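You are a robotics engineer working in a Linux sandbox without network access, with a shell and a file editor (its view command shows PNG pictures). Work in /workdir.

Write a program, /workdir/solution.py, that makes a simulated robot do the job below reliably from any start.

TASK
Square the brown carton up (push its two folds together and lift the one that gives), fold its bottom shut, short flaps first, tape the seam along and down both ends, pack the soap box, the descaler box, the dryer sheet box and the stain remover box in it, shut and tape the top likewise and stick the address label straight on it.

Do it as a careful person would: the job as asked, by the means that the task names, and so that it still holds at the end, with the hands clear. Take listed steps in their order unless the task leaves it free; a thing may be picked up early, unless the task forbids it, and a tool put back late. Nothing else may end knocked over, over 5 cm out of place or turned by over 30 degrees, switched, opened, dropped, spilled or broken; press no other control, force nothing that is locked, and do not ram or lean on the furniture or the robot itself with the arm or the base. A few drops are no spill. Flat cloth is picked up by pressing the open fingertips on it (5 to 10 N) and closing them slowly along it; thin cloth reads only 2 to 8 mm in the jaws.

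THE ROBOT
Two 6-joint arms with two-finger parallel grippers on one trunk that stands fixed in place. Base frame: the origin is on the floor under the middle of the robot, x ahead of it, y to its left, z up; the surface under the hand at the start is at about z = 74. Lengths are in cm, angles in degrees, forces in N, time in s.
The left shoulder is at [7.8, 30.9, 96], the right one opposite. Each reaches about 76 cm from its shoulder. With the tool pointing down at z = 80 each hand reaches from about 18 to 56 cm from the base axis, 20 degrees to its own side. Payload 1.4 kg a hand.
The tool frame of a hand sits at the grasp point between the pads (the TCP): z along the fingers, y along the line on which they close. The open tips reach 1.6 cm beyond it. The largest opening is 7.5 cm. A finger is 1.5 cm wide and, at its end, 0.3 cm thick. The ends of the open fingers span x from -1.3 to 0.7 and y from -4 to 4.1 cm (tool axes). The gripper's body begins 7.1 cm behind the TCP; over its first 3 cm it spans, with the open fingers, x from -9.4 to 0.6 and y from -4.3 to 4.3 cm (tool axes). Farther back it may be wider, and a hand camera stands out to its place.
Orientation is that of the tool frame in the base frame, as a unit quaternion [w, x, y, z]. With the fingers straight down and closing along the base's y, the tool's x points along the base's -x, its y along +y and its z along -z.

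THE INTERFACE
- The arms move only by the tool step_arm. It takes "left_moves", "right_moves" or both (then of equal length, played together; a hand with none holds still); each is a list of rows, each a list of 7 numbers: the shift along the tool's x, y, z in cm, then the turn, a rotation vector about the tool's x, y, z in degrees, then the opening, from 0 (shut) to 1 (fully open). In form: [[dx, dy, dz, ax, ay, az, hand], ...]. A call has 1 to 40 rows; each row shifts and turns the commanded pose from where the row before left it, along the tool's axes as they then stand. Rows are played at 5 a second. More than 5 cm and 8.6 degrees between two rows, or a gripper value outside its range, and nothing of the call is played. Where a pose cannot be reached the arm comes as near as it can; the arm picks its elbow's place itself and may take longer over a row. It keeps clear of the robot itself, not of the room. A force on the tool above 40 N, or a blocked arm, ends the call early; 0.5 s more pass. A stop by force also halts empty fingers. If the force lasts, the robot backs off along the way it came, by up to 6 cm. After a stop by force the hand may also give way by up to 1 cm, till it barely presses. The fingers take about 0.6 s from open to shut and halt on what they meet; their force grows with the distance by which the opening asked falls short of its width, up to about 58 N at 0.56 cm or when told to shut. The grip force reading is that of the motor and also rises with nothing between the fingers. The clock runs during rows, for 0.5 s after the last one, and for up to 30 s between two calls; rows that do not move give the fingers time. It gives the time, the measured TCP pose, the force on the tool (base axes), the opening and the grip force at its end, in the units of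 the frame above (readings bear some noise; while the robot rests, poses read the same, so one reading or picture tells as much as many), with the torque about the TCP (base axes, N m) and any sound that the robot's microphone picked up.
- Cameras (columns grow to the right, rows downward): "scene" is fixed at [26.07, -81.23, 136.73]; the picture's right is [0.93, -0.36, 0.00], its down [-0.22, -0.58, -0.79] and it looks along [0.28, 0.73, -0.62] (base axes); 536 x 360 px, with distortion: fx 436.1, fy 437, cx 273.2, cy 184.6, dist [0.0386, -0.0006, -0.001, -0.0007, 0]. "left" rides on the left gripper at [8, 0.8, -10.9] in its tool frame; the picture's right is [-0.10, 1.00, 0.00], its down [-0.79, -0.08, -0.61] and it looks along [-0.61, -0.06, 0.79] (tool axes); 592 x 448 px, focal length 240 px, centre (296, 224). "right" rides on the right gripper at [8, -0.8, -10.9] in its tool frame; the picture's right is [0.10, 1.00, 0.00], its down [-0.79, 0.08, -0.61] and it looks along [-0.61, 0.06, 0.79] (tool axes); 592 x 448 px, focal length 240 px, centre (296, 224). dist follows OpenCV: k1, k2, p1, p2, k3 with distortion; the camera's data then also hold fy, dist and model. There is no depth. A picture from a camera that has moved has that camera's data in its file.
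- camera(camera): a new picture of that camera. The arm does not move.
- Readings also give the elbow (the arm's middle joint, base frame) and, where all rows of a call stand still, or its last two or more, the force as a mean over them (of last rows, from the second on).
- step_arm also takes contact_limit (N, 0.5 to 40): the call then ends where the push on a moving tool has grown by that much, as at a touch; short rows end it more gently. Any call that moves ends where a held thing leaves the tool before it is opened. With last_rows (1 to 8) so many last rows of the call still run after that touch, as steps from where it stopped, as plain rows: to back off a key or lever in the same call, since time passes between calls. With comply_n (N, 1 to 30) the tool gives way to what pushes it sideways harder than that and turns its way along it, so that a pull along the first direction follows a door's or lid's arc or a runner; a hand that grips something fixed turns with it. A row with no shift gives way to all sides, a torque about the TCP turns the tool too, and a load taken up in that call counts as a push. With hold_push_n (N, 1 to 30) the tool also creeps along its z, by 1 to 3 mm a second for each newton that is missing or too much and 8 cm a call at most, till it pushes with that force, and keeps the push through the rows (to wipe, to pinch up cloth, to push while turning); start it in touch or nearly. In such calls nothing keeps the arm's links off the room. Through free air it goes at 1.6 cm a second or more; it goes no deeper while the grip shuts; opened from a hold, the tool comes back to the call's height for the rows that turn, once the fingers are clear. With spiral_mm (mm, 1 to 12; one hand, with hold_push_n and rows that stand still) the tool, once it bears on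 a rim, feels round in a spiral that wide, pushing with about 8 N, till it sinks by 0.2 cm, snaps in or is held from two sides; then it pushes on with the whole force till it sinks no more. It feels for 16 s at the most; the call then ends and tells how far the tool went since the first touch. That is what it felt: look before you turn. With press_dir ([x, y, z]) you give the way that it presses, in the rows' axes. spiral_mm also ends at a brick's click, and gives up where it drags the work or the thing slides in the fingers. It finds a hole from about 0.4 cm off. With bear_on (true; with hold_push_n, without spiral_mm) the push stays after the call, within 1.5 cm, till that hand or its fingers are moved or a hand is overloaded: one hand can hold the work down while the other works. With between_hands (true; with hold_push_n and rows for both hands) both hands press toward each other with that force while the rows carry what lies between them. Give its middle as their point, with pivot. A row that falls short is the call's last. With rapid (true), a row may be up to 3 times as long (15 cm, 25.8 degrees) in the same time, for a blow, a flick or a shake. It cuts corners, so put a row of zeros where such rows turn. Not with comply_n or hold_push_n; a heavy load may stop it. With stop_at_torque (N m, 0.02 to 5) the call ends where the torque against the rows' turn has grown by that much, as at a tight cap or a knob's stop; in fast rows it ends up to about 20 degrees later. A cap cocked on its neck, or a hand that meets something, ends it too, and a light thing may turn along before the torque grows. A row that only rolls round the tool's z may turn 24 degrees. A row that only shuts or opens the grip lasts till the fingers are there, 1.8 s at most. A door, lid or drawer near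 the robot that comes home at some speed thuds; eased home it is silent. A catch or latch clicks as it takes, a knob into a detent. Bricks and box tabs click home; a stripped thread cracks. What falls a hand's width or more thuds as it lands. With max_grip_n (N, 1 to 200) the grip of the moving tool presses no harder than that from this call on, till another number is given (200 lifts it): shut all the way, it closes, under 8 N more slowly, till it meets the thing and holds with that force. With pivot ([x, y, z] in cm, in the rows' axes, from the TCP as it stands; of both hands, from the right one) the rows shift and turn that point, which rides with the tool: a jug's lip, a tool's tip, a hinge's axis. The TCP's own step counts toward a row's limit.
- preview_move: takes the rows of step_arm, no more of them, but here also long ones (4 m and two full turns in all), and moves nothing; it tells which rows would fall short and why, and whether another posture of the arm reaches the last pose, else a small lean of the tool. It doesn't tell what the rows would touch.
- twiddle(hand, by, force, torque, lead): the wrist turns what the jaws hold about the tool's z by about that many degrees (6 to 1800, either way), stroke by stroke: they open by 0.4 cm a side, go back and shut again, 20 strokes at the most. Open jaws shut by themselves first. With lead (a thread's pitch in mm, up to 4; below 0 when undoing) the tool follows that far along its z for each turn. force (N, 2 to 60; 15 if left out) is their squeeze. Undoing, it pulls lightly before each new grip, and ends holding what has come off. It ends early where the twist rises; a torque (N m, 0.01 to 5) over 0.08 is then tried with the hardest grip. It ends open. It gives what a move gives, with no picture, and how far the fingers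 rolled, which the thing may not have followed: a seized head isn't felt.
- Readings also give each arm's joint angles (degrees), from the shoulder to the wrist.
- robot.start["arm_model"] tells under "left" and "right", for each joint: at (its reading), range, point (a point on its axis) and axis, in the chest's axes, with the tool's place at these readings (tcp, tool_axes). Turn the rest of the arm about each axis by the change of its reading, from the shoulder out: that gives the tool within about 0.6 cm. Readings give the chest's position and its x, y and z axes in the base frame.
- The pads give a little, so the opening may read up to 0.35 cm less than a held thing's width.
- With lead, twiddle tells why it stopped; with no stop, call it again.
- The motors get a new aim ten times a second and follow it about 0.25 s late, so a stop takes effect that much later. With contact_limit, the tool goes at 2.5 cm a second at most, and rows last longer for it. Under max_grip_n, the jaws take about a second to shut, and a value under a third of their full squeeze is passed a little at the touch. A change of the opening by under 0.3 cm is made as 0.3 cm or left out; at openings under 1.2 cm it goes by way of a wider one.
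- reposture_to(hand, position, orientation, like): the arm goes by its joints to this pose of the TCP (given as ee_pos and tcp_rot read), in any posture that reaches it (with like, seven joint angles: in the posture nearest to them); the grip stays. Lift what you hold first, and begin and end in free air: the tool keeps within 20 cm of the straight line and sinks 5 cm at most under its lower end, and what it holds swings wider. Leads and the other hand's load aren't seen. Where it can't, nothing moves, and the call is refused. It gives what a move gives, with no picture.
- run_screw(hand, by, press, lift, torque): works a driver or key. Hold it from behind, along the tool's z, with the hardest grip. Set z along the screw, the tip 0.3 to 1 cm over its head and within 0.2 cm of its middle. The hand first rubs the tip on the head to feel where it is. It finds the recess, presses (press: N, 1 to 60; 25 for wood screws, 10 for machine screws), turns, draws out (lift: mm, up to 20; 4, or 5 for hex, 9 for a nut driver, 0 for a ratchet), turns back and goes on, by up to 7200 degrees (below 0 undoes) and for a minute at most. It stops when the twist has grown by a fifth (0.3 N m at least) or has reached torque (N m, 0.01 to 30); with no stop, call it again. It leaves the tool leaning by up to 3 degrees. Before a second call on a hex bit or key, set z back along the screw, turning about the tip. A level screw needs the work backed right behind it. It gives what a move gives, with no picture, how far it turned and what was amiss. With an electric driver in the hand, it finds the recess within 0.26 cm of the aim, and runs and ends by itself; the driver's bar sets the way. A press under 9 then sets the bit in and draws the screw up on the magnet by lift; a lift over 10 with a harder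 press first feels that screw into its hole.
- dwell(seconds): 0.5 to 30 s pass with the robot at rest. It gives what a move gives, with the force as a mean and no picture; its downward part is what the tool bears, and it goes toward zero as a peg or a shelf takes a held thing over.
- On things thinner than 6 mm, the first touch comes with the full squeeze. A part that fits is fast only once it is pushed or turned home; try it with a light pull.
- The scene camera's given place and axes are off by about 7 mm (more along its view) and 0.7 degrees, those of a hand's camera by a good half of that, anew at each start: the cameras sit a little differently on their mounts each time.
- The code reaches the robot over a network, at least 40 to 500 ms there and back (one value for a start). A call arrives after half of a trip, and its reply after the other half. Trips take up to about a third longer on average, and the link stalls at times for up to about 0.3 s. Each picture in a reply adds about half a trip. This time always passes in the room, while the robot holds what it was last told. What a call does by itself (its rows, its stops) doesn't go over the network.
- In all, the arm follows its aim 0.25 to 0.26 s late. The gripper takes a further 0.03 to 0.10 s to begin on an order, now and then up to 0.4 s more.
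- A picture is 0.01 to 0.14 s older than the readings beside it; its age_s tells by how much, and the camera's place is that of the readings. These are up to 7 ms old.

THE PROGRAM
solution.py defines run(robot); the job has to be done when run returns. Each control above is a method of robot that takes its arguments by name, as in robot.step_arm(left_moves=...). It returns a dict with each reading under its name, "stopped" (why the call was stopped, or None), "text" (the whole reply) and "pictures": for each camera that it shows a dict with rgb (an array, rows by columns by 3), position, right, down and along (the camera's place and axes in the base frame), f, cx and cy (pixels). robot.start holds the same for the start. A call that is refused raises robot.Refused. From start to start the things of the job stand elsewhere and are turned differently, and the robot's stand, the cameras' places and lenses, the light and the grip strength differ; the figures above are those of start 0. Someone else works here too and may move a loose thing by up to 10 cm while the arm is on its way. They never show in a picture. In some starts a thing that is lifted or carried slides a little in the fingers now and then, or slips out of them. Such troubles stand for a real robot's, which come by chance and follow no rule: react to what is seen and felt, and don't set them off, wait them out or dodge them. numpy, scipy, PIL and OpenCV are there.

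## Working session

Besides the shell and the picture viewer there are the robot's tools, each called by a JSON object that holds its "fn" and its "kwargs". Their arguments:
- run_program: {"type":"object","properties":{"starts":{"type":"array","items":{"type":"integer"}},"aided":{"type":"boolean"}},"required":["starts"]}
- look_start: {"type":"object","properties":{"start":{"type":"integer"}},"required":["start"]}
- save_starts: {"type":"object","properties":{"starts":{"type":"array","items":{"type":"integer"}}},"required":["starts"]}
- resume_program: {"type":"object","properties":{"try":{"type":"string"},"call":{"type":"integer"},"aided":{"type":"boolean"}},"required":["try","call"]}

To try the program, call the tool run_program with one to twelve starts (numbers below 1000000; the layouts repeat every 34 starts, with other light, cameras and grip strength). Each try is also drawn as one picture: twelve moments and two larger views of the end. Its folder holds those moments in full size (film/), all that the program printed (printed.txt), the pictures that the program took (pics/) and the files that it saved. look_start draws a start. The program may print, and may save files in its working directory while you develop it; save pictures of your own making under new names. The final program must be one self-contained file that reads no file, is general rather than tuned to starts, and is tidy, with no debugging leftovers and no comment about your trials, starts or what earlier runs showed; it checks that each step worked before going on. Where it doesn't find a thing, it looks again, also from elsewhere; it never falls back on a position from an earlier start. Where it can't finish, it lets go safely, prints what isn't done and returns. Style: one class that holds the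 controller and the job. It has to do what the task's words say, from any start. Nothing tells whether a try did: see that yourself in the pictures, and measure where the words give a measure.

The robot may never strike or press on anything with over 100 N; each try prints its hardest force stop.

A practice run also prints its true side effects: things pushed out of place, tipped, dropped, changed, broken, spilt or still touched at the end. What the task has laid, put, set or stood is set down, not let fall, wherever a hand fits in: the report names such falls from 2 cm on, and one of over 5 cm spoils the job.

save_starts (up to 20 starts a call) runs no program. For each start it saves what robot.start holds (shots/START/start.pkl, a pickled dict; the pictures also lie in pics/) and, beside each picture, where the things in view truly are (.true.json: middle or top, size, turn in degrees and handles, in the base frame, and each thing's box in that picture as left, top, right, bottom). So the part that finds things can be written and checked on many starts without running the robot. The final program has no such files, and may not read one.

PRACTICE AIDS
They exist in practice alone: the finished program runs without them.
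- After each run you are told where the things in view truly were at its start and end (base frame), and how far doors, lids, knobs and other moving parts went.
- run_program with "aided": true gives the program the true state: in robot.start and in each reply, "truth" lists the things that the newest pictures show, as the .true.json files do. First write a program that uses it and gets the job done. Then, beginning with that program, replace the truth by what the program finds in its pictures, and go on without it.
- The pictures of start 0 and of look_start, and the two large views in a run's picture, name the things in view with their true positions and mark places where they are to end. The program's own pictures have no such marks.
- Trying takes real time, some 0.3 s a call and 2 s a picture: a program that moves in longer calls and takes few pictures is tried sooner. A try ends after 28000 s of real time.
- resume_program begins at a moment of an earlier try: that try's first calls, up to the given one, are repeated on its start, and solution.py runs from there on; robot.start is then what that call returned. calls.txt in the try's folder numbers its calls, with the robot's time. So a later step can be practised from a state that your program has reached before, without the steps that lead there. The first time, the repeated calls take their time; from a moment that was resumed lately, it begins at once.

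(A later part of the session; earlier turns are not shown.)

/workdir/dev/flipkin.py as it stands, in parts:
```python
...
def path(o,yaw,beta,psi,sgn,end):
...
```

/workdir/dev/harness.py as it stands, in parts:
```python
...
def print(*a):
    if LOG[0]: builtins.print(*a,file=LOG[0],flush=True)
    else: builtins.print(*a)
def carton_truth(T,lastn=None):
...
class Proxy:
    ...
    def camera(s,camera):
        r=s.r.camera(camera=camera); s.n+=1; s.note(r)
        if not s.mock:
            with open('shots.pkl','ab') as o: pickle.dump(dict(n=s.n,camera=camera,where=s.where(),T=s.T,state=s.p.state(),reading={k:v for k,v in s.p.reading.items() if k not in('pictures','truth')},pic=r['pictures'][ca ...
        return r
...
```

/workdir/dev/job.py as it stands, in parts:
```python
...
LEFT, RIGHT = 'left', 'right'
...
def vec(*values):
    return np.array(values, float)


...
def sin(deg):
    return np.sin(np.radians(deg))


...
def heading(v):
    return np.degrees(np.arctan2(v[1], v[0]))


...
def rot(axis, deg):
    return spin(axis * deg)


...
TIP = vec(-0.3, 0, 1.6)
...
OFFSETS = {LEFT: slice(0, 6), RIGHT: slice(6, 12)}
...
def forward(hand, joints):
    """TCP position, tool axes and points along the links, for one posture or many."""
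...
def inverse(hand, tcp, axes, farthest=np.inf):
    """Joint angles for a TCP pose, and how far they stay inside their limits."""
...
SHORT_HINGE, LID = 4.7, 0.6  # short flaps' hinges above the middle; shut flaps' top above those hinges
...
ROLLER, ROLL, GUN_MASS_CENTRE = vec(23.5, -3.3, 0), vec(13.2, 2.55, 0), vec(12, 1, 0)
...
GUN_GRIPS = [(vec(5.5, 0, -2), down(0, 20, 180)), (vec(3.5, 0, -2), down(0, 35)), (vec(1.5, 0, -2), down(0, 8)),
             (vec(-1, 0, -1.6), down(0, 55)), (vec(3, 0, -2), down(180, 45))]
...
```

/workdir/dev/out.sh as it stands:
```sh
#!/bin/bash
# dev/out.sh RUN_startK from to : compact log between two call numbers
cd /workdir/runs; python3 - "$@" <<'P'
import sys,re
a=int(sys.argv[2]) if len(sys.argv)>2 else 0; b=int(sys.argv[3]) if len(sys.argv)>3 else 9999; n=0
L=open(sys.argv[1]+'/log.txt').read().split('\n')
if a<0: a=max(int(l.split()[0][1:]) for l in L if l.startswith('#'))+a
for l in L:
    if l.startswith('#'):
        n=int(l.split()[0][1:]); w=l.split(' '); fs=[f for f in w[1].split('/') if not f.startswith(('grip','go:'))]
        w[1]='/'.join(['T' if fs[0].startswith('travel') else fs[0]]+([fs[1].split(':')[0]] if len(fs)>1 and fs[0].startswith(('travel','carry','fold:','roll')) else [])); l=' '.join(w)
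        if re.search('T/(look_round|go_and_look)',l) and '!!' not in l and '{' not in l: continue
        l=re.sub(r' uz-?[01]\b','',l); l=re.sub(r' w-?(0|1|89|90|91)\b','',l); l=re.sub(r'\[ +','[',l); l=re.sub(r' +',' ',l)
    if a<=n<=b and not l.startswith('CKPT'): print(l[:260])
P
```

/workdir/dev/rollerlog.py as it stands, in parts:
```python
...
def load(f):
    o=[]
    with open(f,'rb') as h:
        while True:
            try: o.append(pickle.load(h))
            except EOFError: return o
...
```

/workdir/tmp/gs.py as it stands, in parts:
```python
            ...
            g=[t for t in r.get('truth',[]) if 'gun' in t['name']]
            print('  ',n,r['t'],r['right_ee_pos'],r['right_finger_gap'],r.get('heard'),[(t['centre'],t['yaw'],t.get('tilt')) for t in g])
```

```bash
cd /workdir && dev/out.sh 082_start15 200 326 | cut -c1-150 | grep -v give | awk 'NR<75 || NR%3==0'
```

```text
#200 press_long_flaps:1371 L[39.1 -14.9 96.2] e1.4 F3 g7.51 C[43.6 -18. 86.6] y134 sk-1 bB46 bt8 ft-6 
#201 press_long_flaps:1371 L[39. -14.8 94.9] e3.3 F4 g7.51 C[43.6 -18. 86.6] y134 sk-1 bB56 ft-6 
#202 press_long_flaps:1371 L[38.7 -15. 92.8] e5.2 F5 g6.35 C[43.6 -18. 86.6] y134 sk-1 bB83 ft-6 
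#203 press_long_flaps:1371 L[38.1 -15.3 92.2] e10.9 F18 g3.39 C[43.6 -17.9 86.6] y134 sk-1 ft-6 
#204 shut_far_flap:1361 R[40.9 -28.9 98.2] e0.1 F2 g0.00 C[42.9 -18.6 86.6] y134 sk-1 
== tape
       gun way 2:[ 51.  -55.3 266.4] 0:[ 44.  -48.3 226.4]
#205 T/grasp_gun R[34.9 -55.8 85. ] e0.2 F1 g7.45 C[42.9 -18.6 86.6] y134 sk-1 
   saw gun moved [-1.  -1.3 -2.2] err [-2.5 -1.9 -1.7] q0.82
#208 reach:518 R[34.5 -56.6 80. ] e0.2 F2 g7.45 C[42.9 -18.6 86.6] y134 sk-1 
#209 reach:518 R[35.2 -56.6 75. ] e0.2 F0 g7.45 C[42.9 -18.6 86.6] y134 sk-1 
#210 grasp_gun:1454 R[35.2 -56.7 74.9] e0.2 F3 g2.17 C[42.9 -18.6 86.6] y134 sk-1 
#211 bring_gun:1486 R[48.9 -43.7 75.2] e1.7 F4 g2.17 C[44.3 -17.6 86.6] y146 sk2 
#212 lay_gun_down:1470 R[49. -43.5 75. ] e0.2 F1 g2.17 C[44.3 -17.7 86.6] y146 sk2 
#213 release_gun:1466 R[49.2 -43.5 75. ] e0.1 F1 g7.48 C[44.3 -17.7 86.6] y146 sk2 
#214 release_gun:1467 R[49. -42.6 81.6] e0.4 F2 g7.48 C[44.3 -17.7 86.6] y146 sk2 
       gun way 0:[ 44.  -48.3 226.4]
#215 T/grasp_gun R[49.2 -46.7 85.6] e0.4 F3 g7.48 C[44.2 -17.8 86.6] y146 sk2 
   saw gun moved [-0.2  0.6 -0.1] err [-2.9 -1.8 -1.7] q0.80
#218 reach:518 R[49.1 -45.3 79.8] e0.3 F1 g7.48 C[44.2 -17.8 86.6] y146 sk2 
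#219 reach:518 R[49. -46.8 75.2] e0.3 F1 g7.48 C[44.2 -17.8 86.6] y146 sk2 
#220 grasp_gun:1454 R[48.8 -46.8 75. ] e0.1 F1 g2.20 C[44.2 -17.8 86.6] y146 sk2 
#221 bring_gun:1486 R[47.3 -41.2 77.7] e1.6 F5 g2.20 C[44.2 -17.8 86.6] y146 sk2 
#222 take_gun:1510 R[47.1 -41.2 79.4] e2.3 F5 g2.20 C[44.2 -17.8 86.6] y146 sk2 
#223 T/take_gun R[55.2 -33.6 105.5] e3.4 F6 g2.20 C[44.2 -17.8 86.6] y146 sk2 
   low carton fit q0.53 [ 43.1 -19.3 141.8   0.2  95.7  91.7]
   saw carton: moved [0. 0. 0.] err [-2.3 -2.6 -0.2] yaw -16.9 skew -1.9 flaps [95.7 91.7] q0.53
#226 hold_long_flaps:1543 L[36.9 -14.2 99.7] e0.5 F3 g7.48 C[43.9 -17.3 86.6] y146 sk2 bB52 fB53 lB88 
   low carton fit q0.38 [ 41.6 -21.9 124.   -0.5  90.   76.6]
   saw carton: moved [0.8 1.4 0. ] err [-1.2 -1.6 -0.2] yaw -2.9 skew -0.7 flaps [88.3 89.7] q0.63
#230 T/hold_long_flaps L[36.3 -14.1 101.2] e0.1 F2 g7.48 C[43.9 -17.3 86.6] y146 sk2 bB52 fB53 lB88 
#231 press_long_flaps:1367 L[36.4 -14.1 99.6] e0.1 F4 g7.48 C[43.9 -17.3 86.6] y146 sk2 bB52 fB53 lB88 
#232 reach:518 L[37.4 -15. 97.7] e0.1 F2 g7.48 C[43.9 -17.3 86.6] y146 sk2 bB52 fB53 lB88 
#233 press_long_flaps:1371 L[37.4 -15. 95.6] e0.7 F1 g7.48 C[43.9 -17.3 86.6] y146 sk2 bB57 fB53 lB88 
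#234 press_long_flaps:1371 L[37.7 -15.2 94.6] e2.7 F3 g7.48 C[43.9 -17.3 86.6] y146 sk2 bB67 fB61 
#235 press_long_flaps:1371 L[37.6 -15.1 93.5] e5.5 F7 g6.32 C[43.9 -17.3 86.6] y146 sk2 bB78 fB76 
#236 press_long_flaps:1371 L[37.4 -15.3 92.2] e10.5 F18 g3.39 C[44.1 -17.1 86.6] y146 sk2 bt3 
   saw carton: moved [0.2 0.5 0. ] err [-1.2 -1.4 -0.2] yaw -3.9 skew -1.1 flaps [93.8 92.8] q0.85
#239 roll:1529/tape_seam R[55.9 -26.6 105.5] e3.0 F5 g2.17 C[44.1 -17.1 86.6] y146 sk2 
#240 roll:1529/tape_seam R[54.9 -25.5 105.1] e5.0 F8 g2.17 C[44.1 -17.1 86.6] y146 sk2 
#241 roll:1529/tape_seam R[54.1 -24.9 106.6] e5.0 F8 g2.17 C[44.1 -17.1 86.6] y146 sk2 {'heard': 'rip'}
#242 roll:1529/tape_seam R[52.2 -23.4 108.4] e4.7 F7 g2.17 C[44.1 -17.1 86.6] y146 sk2 {'heard': 'rip'}
#243 roll:1529/tape_seam R[51.6 -22.9 109. ] e3.4 F5 g2.17 C[44.1 -17.1 86.6] y146 sk2 
#244 roll:1529/tape_seam R[50.2 -21.8 112.2] e3.9 F4 g2.17 C[44.1 -17.1 86.6] y146 sk2 
#245 roll:1529/tape_seam R[48.2 -20.4 111.7] e4.0 F3 g2.17 C[44.1 -17.1 86.6] y146 sk2 
#246 roll:1529/tape_seam R[47.7 -20.4 111. ] e5.4 F6 g2.17 C[44.1 -17.1 86.6] y146 sk2 {'heard': 'rip'}
#247 roll:1529/tape_seam R[49. -21.4 109.5] e4.5 F5 g2.20 C[44.1 -17.1 86.6] y146 sk2 
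#248 roll:1529/tape_seam R[49.1 -22.1 106. ] e4.5 F7 g2.17 C[44.1 -17.1 86.6] y146 sk2 {'heard': 'snap'}
#249 roll:1529/tape_seam R[48.8 -20.8 105.7] e6.6 F9 g2.20 C[44.1 -17. 86.6] y146 sk2 
#250 roll:1529/tape_seam R[48.7 -20.8 105.7] e6.8 F10 g2.20 C[44.1 -17. 86.6] y146 sk2 
#251 roll:1529/tape_seam R[48.4 -20.8 105.7] e6.9 F11 g2.20 C[44.1 -17. 86.7] y146 sk2 
#252 roll:1529/tape_seam R[46.6 -19.7 106.6] e7.9 F12 g2.20 C[43.4 -16.7 87.2] y146 uz-3 sk2 
#253 roll:1529/tape_seam R[45.8 -19.6 107. ] e8.1 F14 g2.23 C[43.2 -16.5 87.4] y146 uz-5 sk2 
#254 roll:1529/tape_seam R[45.8 -19.6 107. ] e8.5 F13 g2.23 C[43.2 -16.5 87.4] y146 uz-5 sk2 {'right hand out of reach, approached as far as the arm c
#255 roll:1529/tape_seam R[45.8 -19.6 107. ] e8.5 F13 g2.23 C[43.2 -16.5 87.4] y146 uz-5 sk2 
#256 roll:1529/tape_seam R[45.2 -18.6 108.6] e5.9 F10 g2.23 C[43.2 -16.5 87.4] y146 uz-5 sk2 
#257 roll:1529/tape_seam R[45.2 -18.6 108.9] e5.8 F10 g2.23 C[43.2 -16.5 87.4] y146 uz-5 sk2 
#258 roll:1529/tape_seam R[45.2 -18.6 109.2] e5.8 F11 g2.23 C[43.2 -16.5 87.4] y146 uz-5 sk2 
#259 tape_seam:1584 L[36.2 -14.6 92.7] e9.9 F10 g3.36 C[43. -16.4 87.5] y145 uz-5 sk2 {'left hand out of reach, approached as far as the arm can': 'ro
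#260 tape_seam:1584 L[36.2 -14.6 92.7] e9.9 F12 g3.36 C[43. -16.4 87.5] y145 uz-5 sk2 {'left hand out of reach, approached as far as the arm can': 'ro
#261 tape_seam:1584 L[30. -5.6 92.5] e2.2 F3 g0.00 C[36.7 -7.4 86.6] y136 sk2 
#262 T/tape_seam L[40.1 -8.6 92.7] e2.6 F3 g0.00 C[36.6 -7.3 86.6] y136 sk2 
#263 tape_seam:1586 L[40.1 -8.9 92.1] e6.7 F18 g0.00 C[36.4 -7.5 86.6] y136 sk2 
#264 roll:1529/tape_seam R[40.9 -16.3 104.1] e2.4 F5 g2.17 C[36.4 -7.5 86.6] y136 sk2 
#265 roll:1529/tape_seam R[44. -15.8 100.2] e2.9 F5 g2.17 C[36.4 -7.5 86.6] y136 sk2 
#266 roll:1529/tape_seam R[44.6 -15.8 100. ] e3.0 F5 g2.17 C[36.4 -7.5 86.6] y136 sk2 
#267 roll:1529/tape_seam R[41.6 -14.1 100.5] e3.8 F6 g2.17 C[36.4 -7.5 86.6] y136 sk2 
#268 roll:1529/tape_seam R[41.6 -13.8 100.5] e4.1 F7 g2.17 C[36.4 -7.5 86.6] y136 sk2 
#269 roll:1529/tape_seam R[41.6 -13.8 100.5] e4.1 F7 g2.17 C[36.4 -7.5 86.6] y136 sk2 
#270 roll:1529/tape_seam R[38.5 -11.1 101.7] e5.7 F11 g2.17 C[36.4 -7.5 86.6] y136 sk2 
#271 roll:1529/tape_seam R[37.7 -10.9 102.3] e5.7 F9 g2.17 C[36.3 -7.5 86.6] y136 sk2 
#272 roll:1529/tape_seam R[37.1 -10.7 102.3] e5.6 F9 g2.17 C[36. -7.3 86.6] y135 sk2 
#273 roll:1529/tape_seam R[33.7 -7.9 103.6] e6.3 F11 g2.20 C[36. -7.3 86.6] y135 sk2 
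#274 roll:1529/tape_seam R[32.5 -7.4 104.1] e6.2 F10 g2.20 C[35.9 -7.3 86.6] y135 sk2 
#275 roll:1529/tape_seam R[31.6 -7.3 104.2] e6.0 F10 g2.23 C[35.7 -7.2 86.6] y134 sk2 
#278 roll:1529/tape_seam R[28.8 -6.3 103.6] e6.2 F10 g2.23 C[34.6 -6.6 86.6] y129 sk3 bt-3 ft3 
#281 roll:1529/tape_seam R[27.1 -3.5 108.6] e0.8 F1 g2.20 C[34.6 -6.6 86.6] y129 sk3 
#284 roll:1529/tape_seam R[24.7 -2.1 107.7] e1.1 F2 g2.20 C[34.6 -6.6 86.6] y129 sk3 
#287 roll:1529/tape_seam R[23. -1.3 105.7] e3.1 F7 g2.20 C[34.6 -6.6 86.6] y129 sk3 
#290 roll:1529/tape_seam R[31.1 -4.5 101.9] e2.9 F5 g2.20 C[35. -6.2 86.6] y129 sk3 
#293 roll:1529/tape_seam R[31.2 -4.4 101.6] e2.7 F3 g2.20 C[35. -6.2 86.6] y129 sk3 
#296 roll:1529/tape_seam R[31.4 -4.4 101.1] e2.9 F5 g2.20 C[35.1 -6.2 86.6] y129 sk3 
#299 roll:1529/tape_seam R[31.5 -4.4 100.7] e3.3 F6 g2.20 C[35.1 -6.1 86.6] y129 sk3 bt3 ft-3 
#302 roll:1529/tape_seam R[30.8 -3.7 101.2] e5.4 F9 g2.26 C[34.9 -6.3 86.6] y129 sk3 
#305 roll:1529/tape_seam R[25. -3.8 100.1] e6.7 F12 g2.29 C[34.1 -6.2 86.6] y127 sk3 bt-3 ft3 
#308 roll:1529/tape_seam R[20.2 0.7 103.5] e6.0 F10 g2.32 C[33.7 -4.9 86.6] y117 sk3 bt-11 
#311 roll:1529/tape_seam R[21. 1.7 109.1] e1.9 F3 g2.20 C[33.7 -4.9 86.6] y117 sk3 bt-11 
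#314 roll:1529/tape_seam R[29.4 -6. 112.3] e3.5 F6 g2.20 C[33.7 -4.9 86.6] y117 sk3 bt-11 
#317 tape_seam:1594 L[38.9 -2.3 94.3] e2.9 F2 g0.00 C[35.3 -0.1 88.3] y118 uz-5 sk3 
#319 lay_gun_down:1470 R[49.3 -41.2 75. ] e1.9 F1 g2.20 C[35.7 -1.4 86.6] y118 sk3 
#322 release_gun:1467 R[57.5 -41. 79. ] e7.7 F22 g7.51 C[35.7 -1.4 86.6] y118 sk3 !!right margin 1 [-1.1 73.9 26.6 87. 13.4 -47.8] {'right hand out of
#325 reposture right moved 0.8 dt 0.9 
```

```bash
cd /workdir && cat > tmp/toplean.py <<'E'
import sys; sys.path.insert(0,'/workdir/dev')
from harness import *
from rollerlog import load
import glob
MID=vec(9.4,1.7)
for f in sorted(glob.glob('/workdir/runs/0%s_start*/log.pkl'%sys.argv[1])):
  T={}; prev=None; out=[]
  for n,aim,e,r in load(f):
    for t in r.get('truth',[]): T[t['name']]=dict(t,n=n)
    if 'red tape gun' not in T or T['red tape gun']['n']<n or not 2<r['right_finger_gap']<2.4 or T['red tape gun']['tilt']<70: prev=None; continue
    ct=carton_truth(T)
    if ct is None: continue
    c,R,sk,fl,_=ct; G=rot(Z,heading(R[:,0]) if sin(heading(R[:,0]))>0 else heading(-R[:,0])); o=c+Z*(SHORT_HINGE+LID)
    t=T['red tape gun']; h,m=(G.T@(vec(*x)-o) for x in (t['handles'][0],t['centre'])); v=m-h
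    lean=heading((-v[2],-v[0]))-heading(MID); A=rot(Y,lean)@np.column_stack([-Z,-X,Y]); ro=m+A@(ROLLER-vec(*MID,0)); ro[1]=m[1]+v[1]*1.4
    if prev is not None and ro[0]<prev-4 and out: print(f.split('/')[-2],' '.join(out)); out=[]
    if abs(ro[0])<11 and ro[2]<1.6 and prev is not None and ro[0]>prev+1.2:
        hd=r.get('heard') or ''
        out.append(f"{ro[0]:.0f}:{lean:.0f}/{r['right_force'][2]:.0f}{'r' if 'rip' in hd else '-'}{'S' if 'snap' in hd else ''}")
    prev=ro[0]
  if out: print(f.split('/')[-2],' '.join(out))
E
python tmp/toplean.py '8[12]'
```

```text
081_start11 -5:27/5r -1:37/7r 2:46/4r 6:50/4r 9:52/3- 10:50/-2rS
081_start12 -5:27/5r -1:37/5r 3:44/5r 6:49/4r 9:50/2r
081_start12 -5:26/5r -1:36/5r 3:44/4r 6:50/4r 9:51/4r 10:50/-3-
081_start13 -10:25/-4- -5:27/5r -1:37/7r 2:46/6r 6:50/5r 9:51/5r
081_start13 -6:27/5r -2:38/5r 2:45/4r 5:51/4r 8:51/4r
081_start14 -6:27/5r -1:37/6r 2:46/6r 6:51/5r 9:51/4r
081_start9 -10:25/-3- -6:27/5r -2:37/6r 2:46/5r 6:51/7r 9:52/6r
081_start9 -6:27/4r -2:38/6r 2:46/4r 6:51/5r 9:51/4r
082_start15 -11:25/-3- -4:51/-1r -3:51/-1-
082_start15 -6:70/11- 1:46/2-
082_start16 -10:26/-6- -9:29/6r -6:29/7r -1:38/6r 3:46/6r 6:51/6r 8:52/6r 10:51/-2r
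082_start16 -9:27/5- -6:27/5r -1:37/5r 2:46/6r 5:52/6r 9:54/4r 11:50/-4r
082_start17 -6:27/6r -2:37/5r 2:44/6r 5:49/6r 8:50/5r
082_start17 -5:28/7r -2:37/6r 2:45/6r 6:50/6r 9:51/5r 10:50/-2-
082_start18 -5:27/7r -2:37/6- 4:45/8- 7:49/6r 10:49/4r
082_start18 -5:27/7r -3:37/-1r 3:45/8r 6:50/8r 9:51/7r
082_start19 -6:29/8r -2:38/6r 3:46/7r 6:51/6r 9:51/5r 10:51/-4r
082_start19 -9:28/6- -5:29/5r -1:38/7r 2:46/7r 6:52/7- 8:53/6- 10:51/-2rS
082_start19 -11:36/1r -3:28/2- 2:46/7r 5:51/7r 7:53/6r 10:50/-2r
082_start19 -8:27/-0r -5:28/1r -4:27/1- -3:38/-1r 2:46/10- 6:52/9rS 9:52/8r 10:50/-3r
082_start20 -10:25/-4- -6:28/6r -1:37/7r 2:47/8r 5:51/7r 8:52/5r
082_start20 -6:28/6r -2:37/7r 2:46/6r 5:51/5r 8:52/4r
```

```bash
cd /workdir && sed -i "s|out.append(f\"{ro\[0\]:.0f}:{lean:.0f}/|out.append(f\"{ro[0]:.0f}:v{ro[1]:.1f},t{t['tilt']},y{wrap(t['yaw']-heading(G[:,0]),180):.0f}/|" tmp/toplean.py && python tmp/toplean.py '8[012]'; python tmp/toplean.py '79'
```

```text
081_start11 -5:v0.9,t90,y-1/5r -1:v1.4,t90,y-2/7r 2:v1.2,t89,y-2/4r 6:v1.6,t89,y-3/4r 9:v1.3,t89,y-3/3- 10:v0.3,t90,y0/-2rS
081_start12 -5:v0.4,t90,y-0/5r -1:v0.5,t90,y-0/5r 3:v0.7,t90,y-0/5r 6:v1.0,t89,y-1/4r 9:v1.0,t89,y-1/2r
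081_start12 -5:v0.3,t90,y-0/5r -1:v0.7,t90,y-0/5r 3:v0.8,t90,y-0/4r 6:v1.1,t89,y-1/4r 9:v1.1,t89,y-1/4r 10:v0.4,t90,y1/-3-
081_start13 -10:v1.0,t90,y-2/-4- -5:v0.6,t90,y-3/5r -1:v0.8,t90,y-2/7r 2:v0.7,t90,y-2/6r 6:v0.8,t90,y-2/5r 9:v0.7,t90,y-2/5r
081_start13 -6:v0.3,t90,y-2/5r -2:v0.8,t90,y-3/5r 2:v0.7,t90,y-3/4r 5:v0.6,t89,y-3/4r 8:v0.3,t89,y-3/4r
081_start14 -6:v0.2,t92,y4/5r -1:v0.3,t92,y3/6r 2:v0.7,t91,y2/6r 6:v0.7,t90,y0/5r 9:v0.3,t90,y0/4r
081_start9 -10:v-0.4,t90,y0/-3- -6:v-0.6,t90,y-1/5r -2:v-0.3,t90,y-1/6r 2:v-0.3,t90,y-1/5r 6:v-0.2,t90,y-2/7r 9:v-0.3,t90,y-2/6r
081_start9 -6:v0.6,t89,y-3/4r -2:v0.7,t89,y-3/6r 2:v0.5,t89,y-2/4r 6:v0.3,t89,y-2/5r 9:v0.4,t89,y-2/4r
082_start15 -11:v0.8,t90,y-3/-3- -4:v-0.6,t90,y15/-1r -3:v1.0,t91,y17/-1-
082_start15 -6:v6.2,t85,y12/11- 1:v2.8,t89,y22/2-
082_start16 -10:v0.9,t90,y2/-6- -9:v0.8,t90,y-0/6r -6:v0.6,t90,y-1/7r -1:v0.6,t90,y-0/6r 3:v0.9,t89,y-0/6r 6:v1.2,t89,y-1/6r 8:v1.0,t88,y-2/6r 10:v0.2,t89,y-0/-2r
082_start16 -9:v0.1,t90,y-2/5- -6:v0.3,t90,y-2/5r -1:v0.4,t90,y-2/5r 2:v0.6,t89,y-3/6r 5:v0.9,t88,y-4/6r 9:v-0.1,t88,y-3/4r 11:v-1.0,t89,y-1/-4r
082_start17 -6:v0.2,t90,y-1/6r -2:v0.4,t90,y-1/5r 2:v0.4,t90,y-1/6r 5:v0.3,t90,y-1/6r 8:v0.4,t89,y-1/5r
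082_start17 -5:v0.2,t90,y-1/7r -2:v0.5,t90,y-0/6r 2:v0.7,t90,y-1/6r 6:v0.8,t90,y-1/6r 9:v0.6,t89,y-1/5r 10:v0.0,t89,y-0/-2-
082_start18 -5:v1.0,t90,y-2/7r -2:v1.6,t90,y-1/6- 4:v1.9,t89,y-3/8- 7:v1.2,t90,y-2/6r 10:v1.4,t90,y-2/4r
082_start18 -5:v1.0,t89,y-4/7r -3:v0.5,t90,y0/-1r 3:v0.6,t89,y-3/8r 6:v0.8,t89,y-3/8r 9:v0.8,t88,y-4/7r
082_start19 -6:v-1.1,t93,y6/8r -2:v-1.2,t94,y5/6r 3:v-0.9,t93,y5/7r 6:v-0.5,t92,y3/6r 9:v-0.4,t92,y3/5r 10:v-1.3,t92,y4/-4r
082_start19 -9:v1.0,t90,y-1/6- -5:v0.7,t90,y-1/5r -1:v1.0,t90,y-1/7r 2:v1.4,t90,y-2/7r 6:v1.4,t89,y-2/7- 8:v1.4,t88,y-3/6- 10:v0.2,t89,y-1/-2rS
082_start19 -11:v0.0,t93,y-2/1r -3:v-1.2,t93,y6/2- 2:v-0.8,t92,y4/7r 5:v-0.1,t91,y2/7r 7:v-0.1,t90,y1/6r 10:v-1.6,t92,y3/-2r
082_start19 -8:v1.9,t89,y-5/-0r -5:v1.4,t89,y-7/1r -4:v0.3,t89,y-3/1- -3:v1.0,t90,y-1/-1r 2:v1.4,t88,y-6/10- 6:v0.7,t88,y-5/9rS 9:v0.9,t88,y-5/8r 10:v-0.1,t89,y-2/-3r
082_start20 -10:v0.6,t91,y3/-4- -6:v0.7,t91,y1/6r -1:v0.7,t91,y2/7r 2:v1.1,t91,y1/8r 5:v1.3,t90,y-0/7r 8:v1.3,t90,y-1/5r
082_start20 -6:v0.3,t89,y-2/6r -2:v0.5,t90,y-0/7r 2:v0.6,t89,y-1/6r 5:v1.2,t89,y-1/5r 8:v0.7,t88,y-2/4r
079_start1 -6:v0.3,t90,y-2/5r -2:v0.6,t90,y-1/6r 2:v0.7,t89,y-1/5r 5:v0.7,t89,y-2/5r 8:v0.5,t89,y-2/3r
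079_start1 -11:v-1.5,t95,y12/-6- -3:v-2.2,t91,y7/7r -0:v-2.8,t91,y8/5- 3:v-2.1,t94,y11/-3-
079_start1 -3:v-0.9,t92,y6/1r -1:v-0.5,t92,y5/5r 3:v-2.1,t93,y10/-3-
079_start2 -5:v-0.6,t90,y0/5r -1:v0.2,t90,y-1/6r 3:v0.2,t89,y-1/5r 6:v0.3,t89,y-2/5r 9:v0.3,t89,y-2/4r
079_start2 -6:v-0.5,t92,y4/5r -1:v-0.5,t92,y3/6r 2:v-0.0,t91,y2/6r 5:v0.2,t90,y1/5r 9:v-0.6,t90,y1/3r
079_start2 -6:v0.7,t88,y-5/7r -2:v0.8,t88,y-4/6r 1:v0.9,t88,y-5/7r 5:v0.9,t87,y-5/6r 8:v0.5,t87,y-4/5r 10:v-0.7,t90,y-1/-2r
079_start2 -10:v0.5,t89,y-2/-5- -7:v1.1,t88,y-6/9r -2:v1.0,t88,y-6/8r 2:v0.9,t87,y-6/8r 5:v0.7,t86,y-6/8r 7:v0.7,t86,y-6/6r
079_start4 -6:v0.2,t90,y-2/6r -1:v0.6,t90,y-2/4r 3:v0.4,t89,y-3/5r 6:v0.7,t89,y-4/5r 9:v0.1,t88,y-4/2r 10:v-0.6,t89,y-2/-2-
079_start4 -5:v0.2,t89,y-3/7r -1:v0.6,t89,y-2/5r 2:v0.9,t89,y-3/4r 5:v1.0,t88,y-4/5r 9:v0.1,t88,y-4/3r
079_start4 -5:v0.6,t89,y-4/7r -1:v0.5,t89,y-3/6r 2:v1.2,t89,y-3/7r 5:v1.0,t88,y-4/6r 8:v0.7,t87,y-5/6r 10:v-0.2,t89,y-2/-3r
079_start5 -5:v-0.3,t90,y-2/4r -0:v0.0,t90,y-1/5r 3:v0.4,t90,y-1/7r 6:v0.5,t90,y-2/5r 9:v0.3,t89,y-2/4r 11:v-0.4,t90,y-0/-2-
079_start7 -5:v-0.4,t91,y-0/6r -1:v-0.3,t90,y-0/6r 3:v-0.2,t90,y-1/6r 6:v-0.0,t90,y-1/3r 9:v-0.5,t90,y-1/3r 10:v-0.8,t90,y1/-2-
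079_start7 -9:v0.5,t89,y-5/6r -6:v0.4,t89,y-4/4r -2:v0.6,t89,y-4/5r 2:v0.8,t89,y-4/5r 5:v0.9,t88,y-4/5r 8:v0.3,t88,y-4/2r
079_start8 -10:v0.8,t90,y-0/-3- -5:v0.4,t90,y-2/4r -1:v0.5,t90,y-2/6r 3:v0.6,t90,y-2/6r 6:v0.7,t89,y-2/5r 9:v0.6,t89,y-3/4r
079_start8 -5:v0.4,t89,y-3/4r -1:v0.7,t89,y-3/5r 2:v0.8,t89,y-3/5r 6:v0.8,t89,y-3/4r 9:v0.6,t89,y-3/3r
079_start8 -5:v0.5,t89,y-4/7r -1:v0.5,t89,y-3/6r 2:v0.7,t89,y-3/7r 6:v0.8,t89,y-3/7r 9:v0.2,t89,y-3/6r 11:v-0.3,t90,y-1/-2-
```

```bash
cd /workdir && cat > tmp/toperr.py <<'E'
import sys; sys.path.insert(0,'/workdir/dev')
from harness import *
from rollerlog import load
import glob
MID=vec(9.4,1.7)
held=GUN_GRIPS[0][1].T; roller=held@(ROLLER-GUN_GRIPS[0][0])+TIP
for f in sorted(glob.glob('/workdir/runs/0%s_start*/log.pkl'%sys.argv[1])):
  T={}; prev=None; out=[]
  shots=[(s['n'],s['state']) for s in load(f.replace('log.pkl','shots.pkl'))]
  for n,aim,e,r in load(f):
    for t in r.get('truth',[]): T[t['name']]=dict(t,n=n)
    if 'red tape gun' not in T or T['red tape gun']['n']<n or not 2<r['right_finger_gap']<2.4 or T['red tape gun']['tilt']<70: prev=None; continue
    ct=carton_truth(T)
    if ct is None: continue
    c,R,sk,fl,_=ct; G=rot(Z,heading(R[:,0]) if sin(heading(R[:,0]))>0 else heading(-R[:,0])); o=c+Z*(SHORT_HINGE+LID)
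    t=T['red tape gun']; h,m=(G.T@(vec(*x)-o) for x in (t['handles'][0],t['centre'])); v=m-h
    lean=heading((-v[2],-v[0]))-heading(MID); A=rot(Y,lean)@np.column_stack([-Z,-X,Y]); ro=m+A@(ROLLER-vec(*MID,0)); ro[1]=m[1]+v[1]*1.4
    if prev is not None and ro[0]<prev-4 and out: print(f.split('/')[-2],' '.join(out)); out=[]
    if abs(ro[0])<13.5 and ro[2]<1.6 and prev is not None and (ro[0]>prev+2.2 or not out and ro[0]<-12):
        w,x,y,z=r['right_tcp_rot']; P,Rr=vec(*r['right_ee_pos']),Rotation.from_quat([x,y,z,w]).as_matrix()
        q=inverse(RIGHT,P,Rr)[0]; p1,r1,_=forward(RIGHT,q+e[OFFSETS[RIGHT]]); est=p1+r1@roller
        st=next((s for k,s in shots if k>n),None)
        if st is None: continue
        bel=st['axes'].T@(est-st['centre']); et=G.T@(est-o)
        out.append(f"{ro[0]:.0f}:{ro[1]:.1f}=b{bel[1]:.1f}+c{et[1]-bel[1]:.1f}+h{ro[1]-et[1]:.1f}"+(f"(du{ro[0]-bel[0]:.1f})" if not out else ''))
    prev=ro[0]
  if out: print(f.split('/')[-2],' '.join(out))
E
python tmp/toperr.py '8[12]' | sed 's/+-/-/g'
```

```text
081_start11 -13:1.0=b-0.1+c0.1+h1.0(du0.3) -5:0.9=b0.0+c-0.0+h0.9 -1:1.4=b0.2+c0.3+h0.9 2:1.2=b0.1+c0.3+h0.8 6:1.6=b0.3+c0.3+h1.0 9:1.3=b0.2+c0.3+h0.8
081_start12 -13:0.3=b0.1+c0.2+h0.1(du0.1) -5:0.4=b-0.1+c0.3+h0.3 -1:0.5=b0.1+c0.3+h0.1 3:0.7=b0.0+c0.3+h0.3 6:1.0=b0.3+c0.4+h0.3 9:1.0=b0.3+c0.4+h0.3 13:0.1=b-0.5+c0.5+h0.0
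081_start12 -13:-0.1=b-0.2+c-0.3+h0.4(du0.4) -5:0.3=b-0.0+c-0.1+h0.5 -1:0.7=b0.1+c0.0+h0.6 3:0.8=b0.1+c0.1+h0.6 6:1.1=b0.3+c0.2+h0.6 9:1.1=b0.2+c0.3+h0.6 13:0.3=b-0.5+c0.4+h0.4
081_start13 -13:0.9=b0.1+c2.1+h-1.3(du0.3) -10:1.0=b-0.1+c2.0+h-0.9 -5:0.6=b-0.0+c1.7+h-1.1 -1:0.8=b0.1+c1.8+h-1.0 2:0.7=b-0.0+c1.7+h-1.0 6:0.8=b0.1+c1.6+h-0.9 9:0.7=b0.1+c1.5+h-0.9 13:0.2=b-0.1+c1.4+h-1.1
081_start13 -13:0.3=b-0.2+c1.8+h-1.3(du0.3) -6:0.3=b-0.2+c1.6+h-1.1 -2:0.8=b0.2+c1.5+h-1.0 2:0.7=b0.3+c1.4+h-1.0 5:0.6=b0.2+c1.3+h-1.0 8:0.3=b-0.0+c1.3+h-0.9 13:-0.2=b-0.3+c1.2+h-1.1
081_start14 -13:0.0=b-0.1+c0.6+h-0.6(du-0.2) -6:0.2=b-0.0+c0.8+h-0.5 -1:0.3=b0.0+c0.8+h-0.6 2:0.7=b0.2+c0.9+h-0.4 6:0.7=b0.4+c0.9+h-0.6 9:0.3=b-0.0+c0.9+h-0.6
081_start9 -13:-0.4=b-0.0+c1.1+h-1.5(du-0.3) -10:-0.4=b0.0+c1.0+h-1.4 -6:-0.6=b-0.1+c0.9+h-1.4 -2:-0.3=b0.1+c0.9+h-1.3 2:-0.3=b0.2+c0.8+h-1.3 6:-0.2=b0.2+c0.8+h-1.2 9:-0.3=b-0.0+c0.8+h-1.0 13:-0.9=b-0.2+c0.7+h-1.4
081_start9 -13:0.3=b-0.0+c1.4+h-1.0(du-0.0) -6:0.6=b0.1+c1.2+h-0.8 -2:0.7=b0.2+c1.2+h-0.6 2:0.5=b0.1+c1.1+h-0.6 6:0.3=b-0.1+c1.1+h-0.7 9:0.4=b0.0+c1.0+h-0.7 13:-0.2=b-0.4+c1.0+h-0.7
082_start16 -13:0.9=b0.1+c0.4+h0.5(du-0.1) -10:0.9=b0.0+c0.4+h0.5 -6:0.6=b0.1+c0.3+h0.2 -1:0.6=b-0.1+c0.3+h0.4 3:0.9=b0.1+c0.3+h0.5 6:1.2=b0.4+c0.3+h0.5 8:1.0=b0.3+c0.2+h0.4 13:-0.2=b-0.6+c0.2+h0.2
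082_start16 -13:-0.2=b-0.2+c-0.2+h0.3(du0.1) -6:0.3=b0.2+c-0.2+h0.2 -1:0.4=b0.1+c-0.1+h0.4 2:0.6=b0.3+c-0.1+h0.3 5:0.9=b0.5+c-0.1+h0.5 9:-0.1=b-0.3+c-0.0+h0.2
082_start17 -13:0.1=b-0.0+c1.3+h-1.2(du-0.2) -6:0.2=b0.1+c1.5+h-1.4 -2:0.4=b0.1+c1.5+h-1.2 2:0.4=b0.1+c1.6+h-1.3 5:0.3=b0.2+c1.7+h-1.6 8:0.4=b0.0+c1.7+h-1.3 12:-0.2=b-0.3+c1.8+h-1.7
082_start17 -13:0.2=b-0.0+c1.2+h-1.0(du0.4) -5:0.2=b-0.1+c1.4+h-1.1 -2:0.5=b0.2+c1.4+h-1.1 2:0.7=b0.3+c1.5+h-1.1 6:0.8=b0.3+c1.6+h-1.1 9:0.6=b0.0+c1.6+h-1.1
082_start18 -13:1.1=b-0.1+c-0.2+h1.4(du0.7) -5:1.0=b-0.0+c-0.4+h1.4 -2:1.6=b0.3+c0.0+h1.3 4:1.9=b0.4+c0.0+h1.5 7:1.2=b-0.4+c0.0+h1.6 10:1.4=b-0.3+c-0.0+h1.7 13:1.1=b-0.4+c-0.1+h1.6
082_start18 -13:0.7=b-0.0+c-0.5+h1.1(du0.5) -5:1.0=b0.5+c-0.5+h1.1 3:0.6=b-0.1+c-0.7+h1.4 6:0.8=b0.2+c-0.7+h1.3 9:0.8=b0.3+c-0.7+h1.2 12:-0.6=b-1.2+c-0.7+h1.4
082_start19 -13:-1.2=b-0.1+c-0.7+h-0.4(du0.1) -6:-1.1=b0.2+c-0.7+h-0.5 -2:-1.2=b-0.2+c-0.3+h-0.8 3:-0.9=b-0.1+c-0.2+h-0.6 6:-0.5=b0.1+c-0.2+h-0.4 9:-0.4=b0.3+c-0.2+h-0.5 13:-1.3=b-0.4+c-0.2+h-0.8
082_start19 -13:0.9=b-0.1+c-0.5+h1.4(du0.3) -5:0.7=b-0.2+c-0.4+h1.3 -1:1.0=b-0.0+c-0.4+h1.5 2:1.4=b0.2+c-0.4+h1.6 6:1.4=b0.5+c-0.4+h1.4 8:1.4=b0.3+c-0.4+h1.5
082_start19 -13:-0.8=b-0.1+c-0.5+h-0.3(du0.1) -3:-1.2=b-0.8+c-0.5+h0.1 2:-0.8=b-0.3+c-0.5+h-0.0 5:-0.1=b0.5+c-0.5+h-0.0
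082_start19 -13:0.4=b-0.1+c-0.6+h1.1(du0.2) 2:1.4=b0.5+c-0.5+h1.4 6:0.7=b-0.4+c-0.5+h1.5 9:0.9=b-0.2+c-0.5+h1.5
082_start20 -13:0.7=b-0.1+c1.4+h-0.6(du-0.1) -6:0.7=b-0.1+c1.4+h-0.6 -1:0.7=b-0.2+c1.4+h-0.6 2:1.1=b0.1+c1.4+h-0.4 5:1.3=b0.4+c1.5+h-0.5 8:1.3=b0.2+c1.5+h-0.4 13:0.6=b-0.3+c1.5+h-0.6
082_start20 -13:-0.1=b-0.3+c0.7+h-0.6(du0.2) -6:0.3=b-0.0+c0.8+h-0.5 -2:0.5=b0.0+c0.8+h-0.3 2:0.6=b0.2+c0.8+h-0.4 5:1.2=b0.4+c0.9+h-0.1 8:0.7=b0.0+c0.9+h-0.2 13:-0.1=b-0.5+c0.9+h-0.5
```

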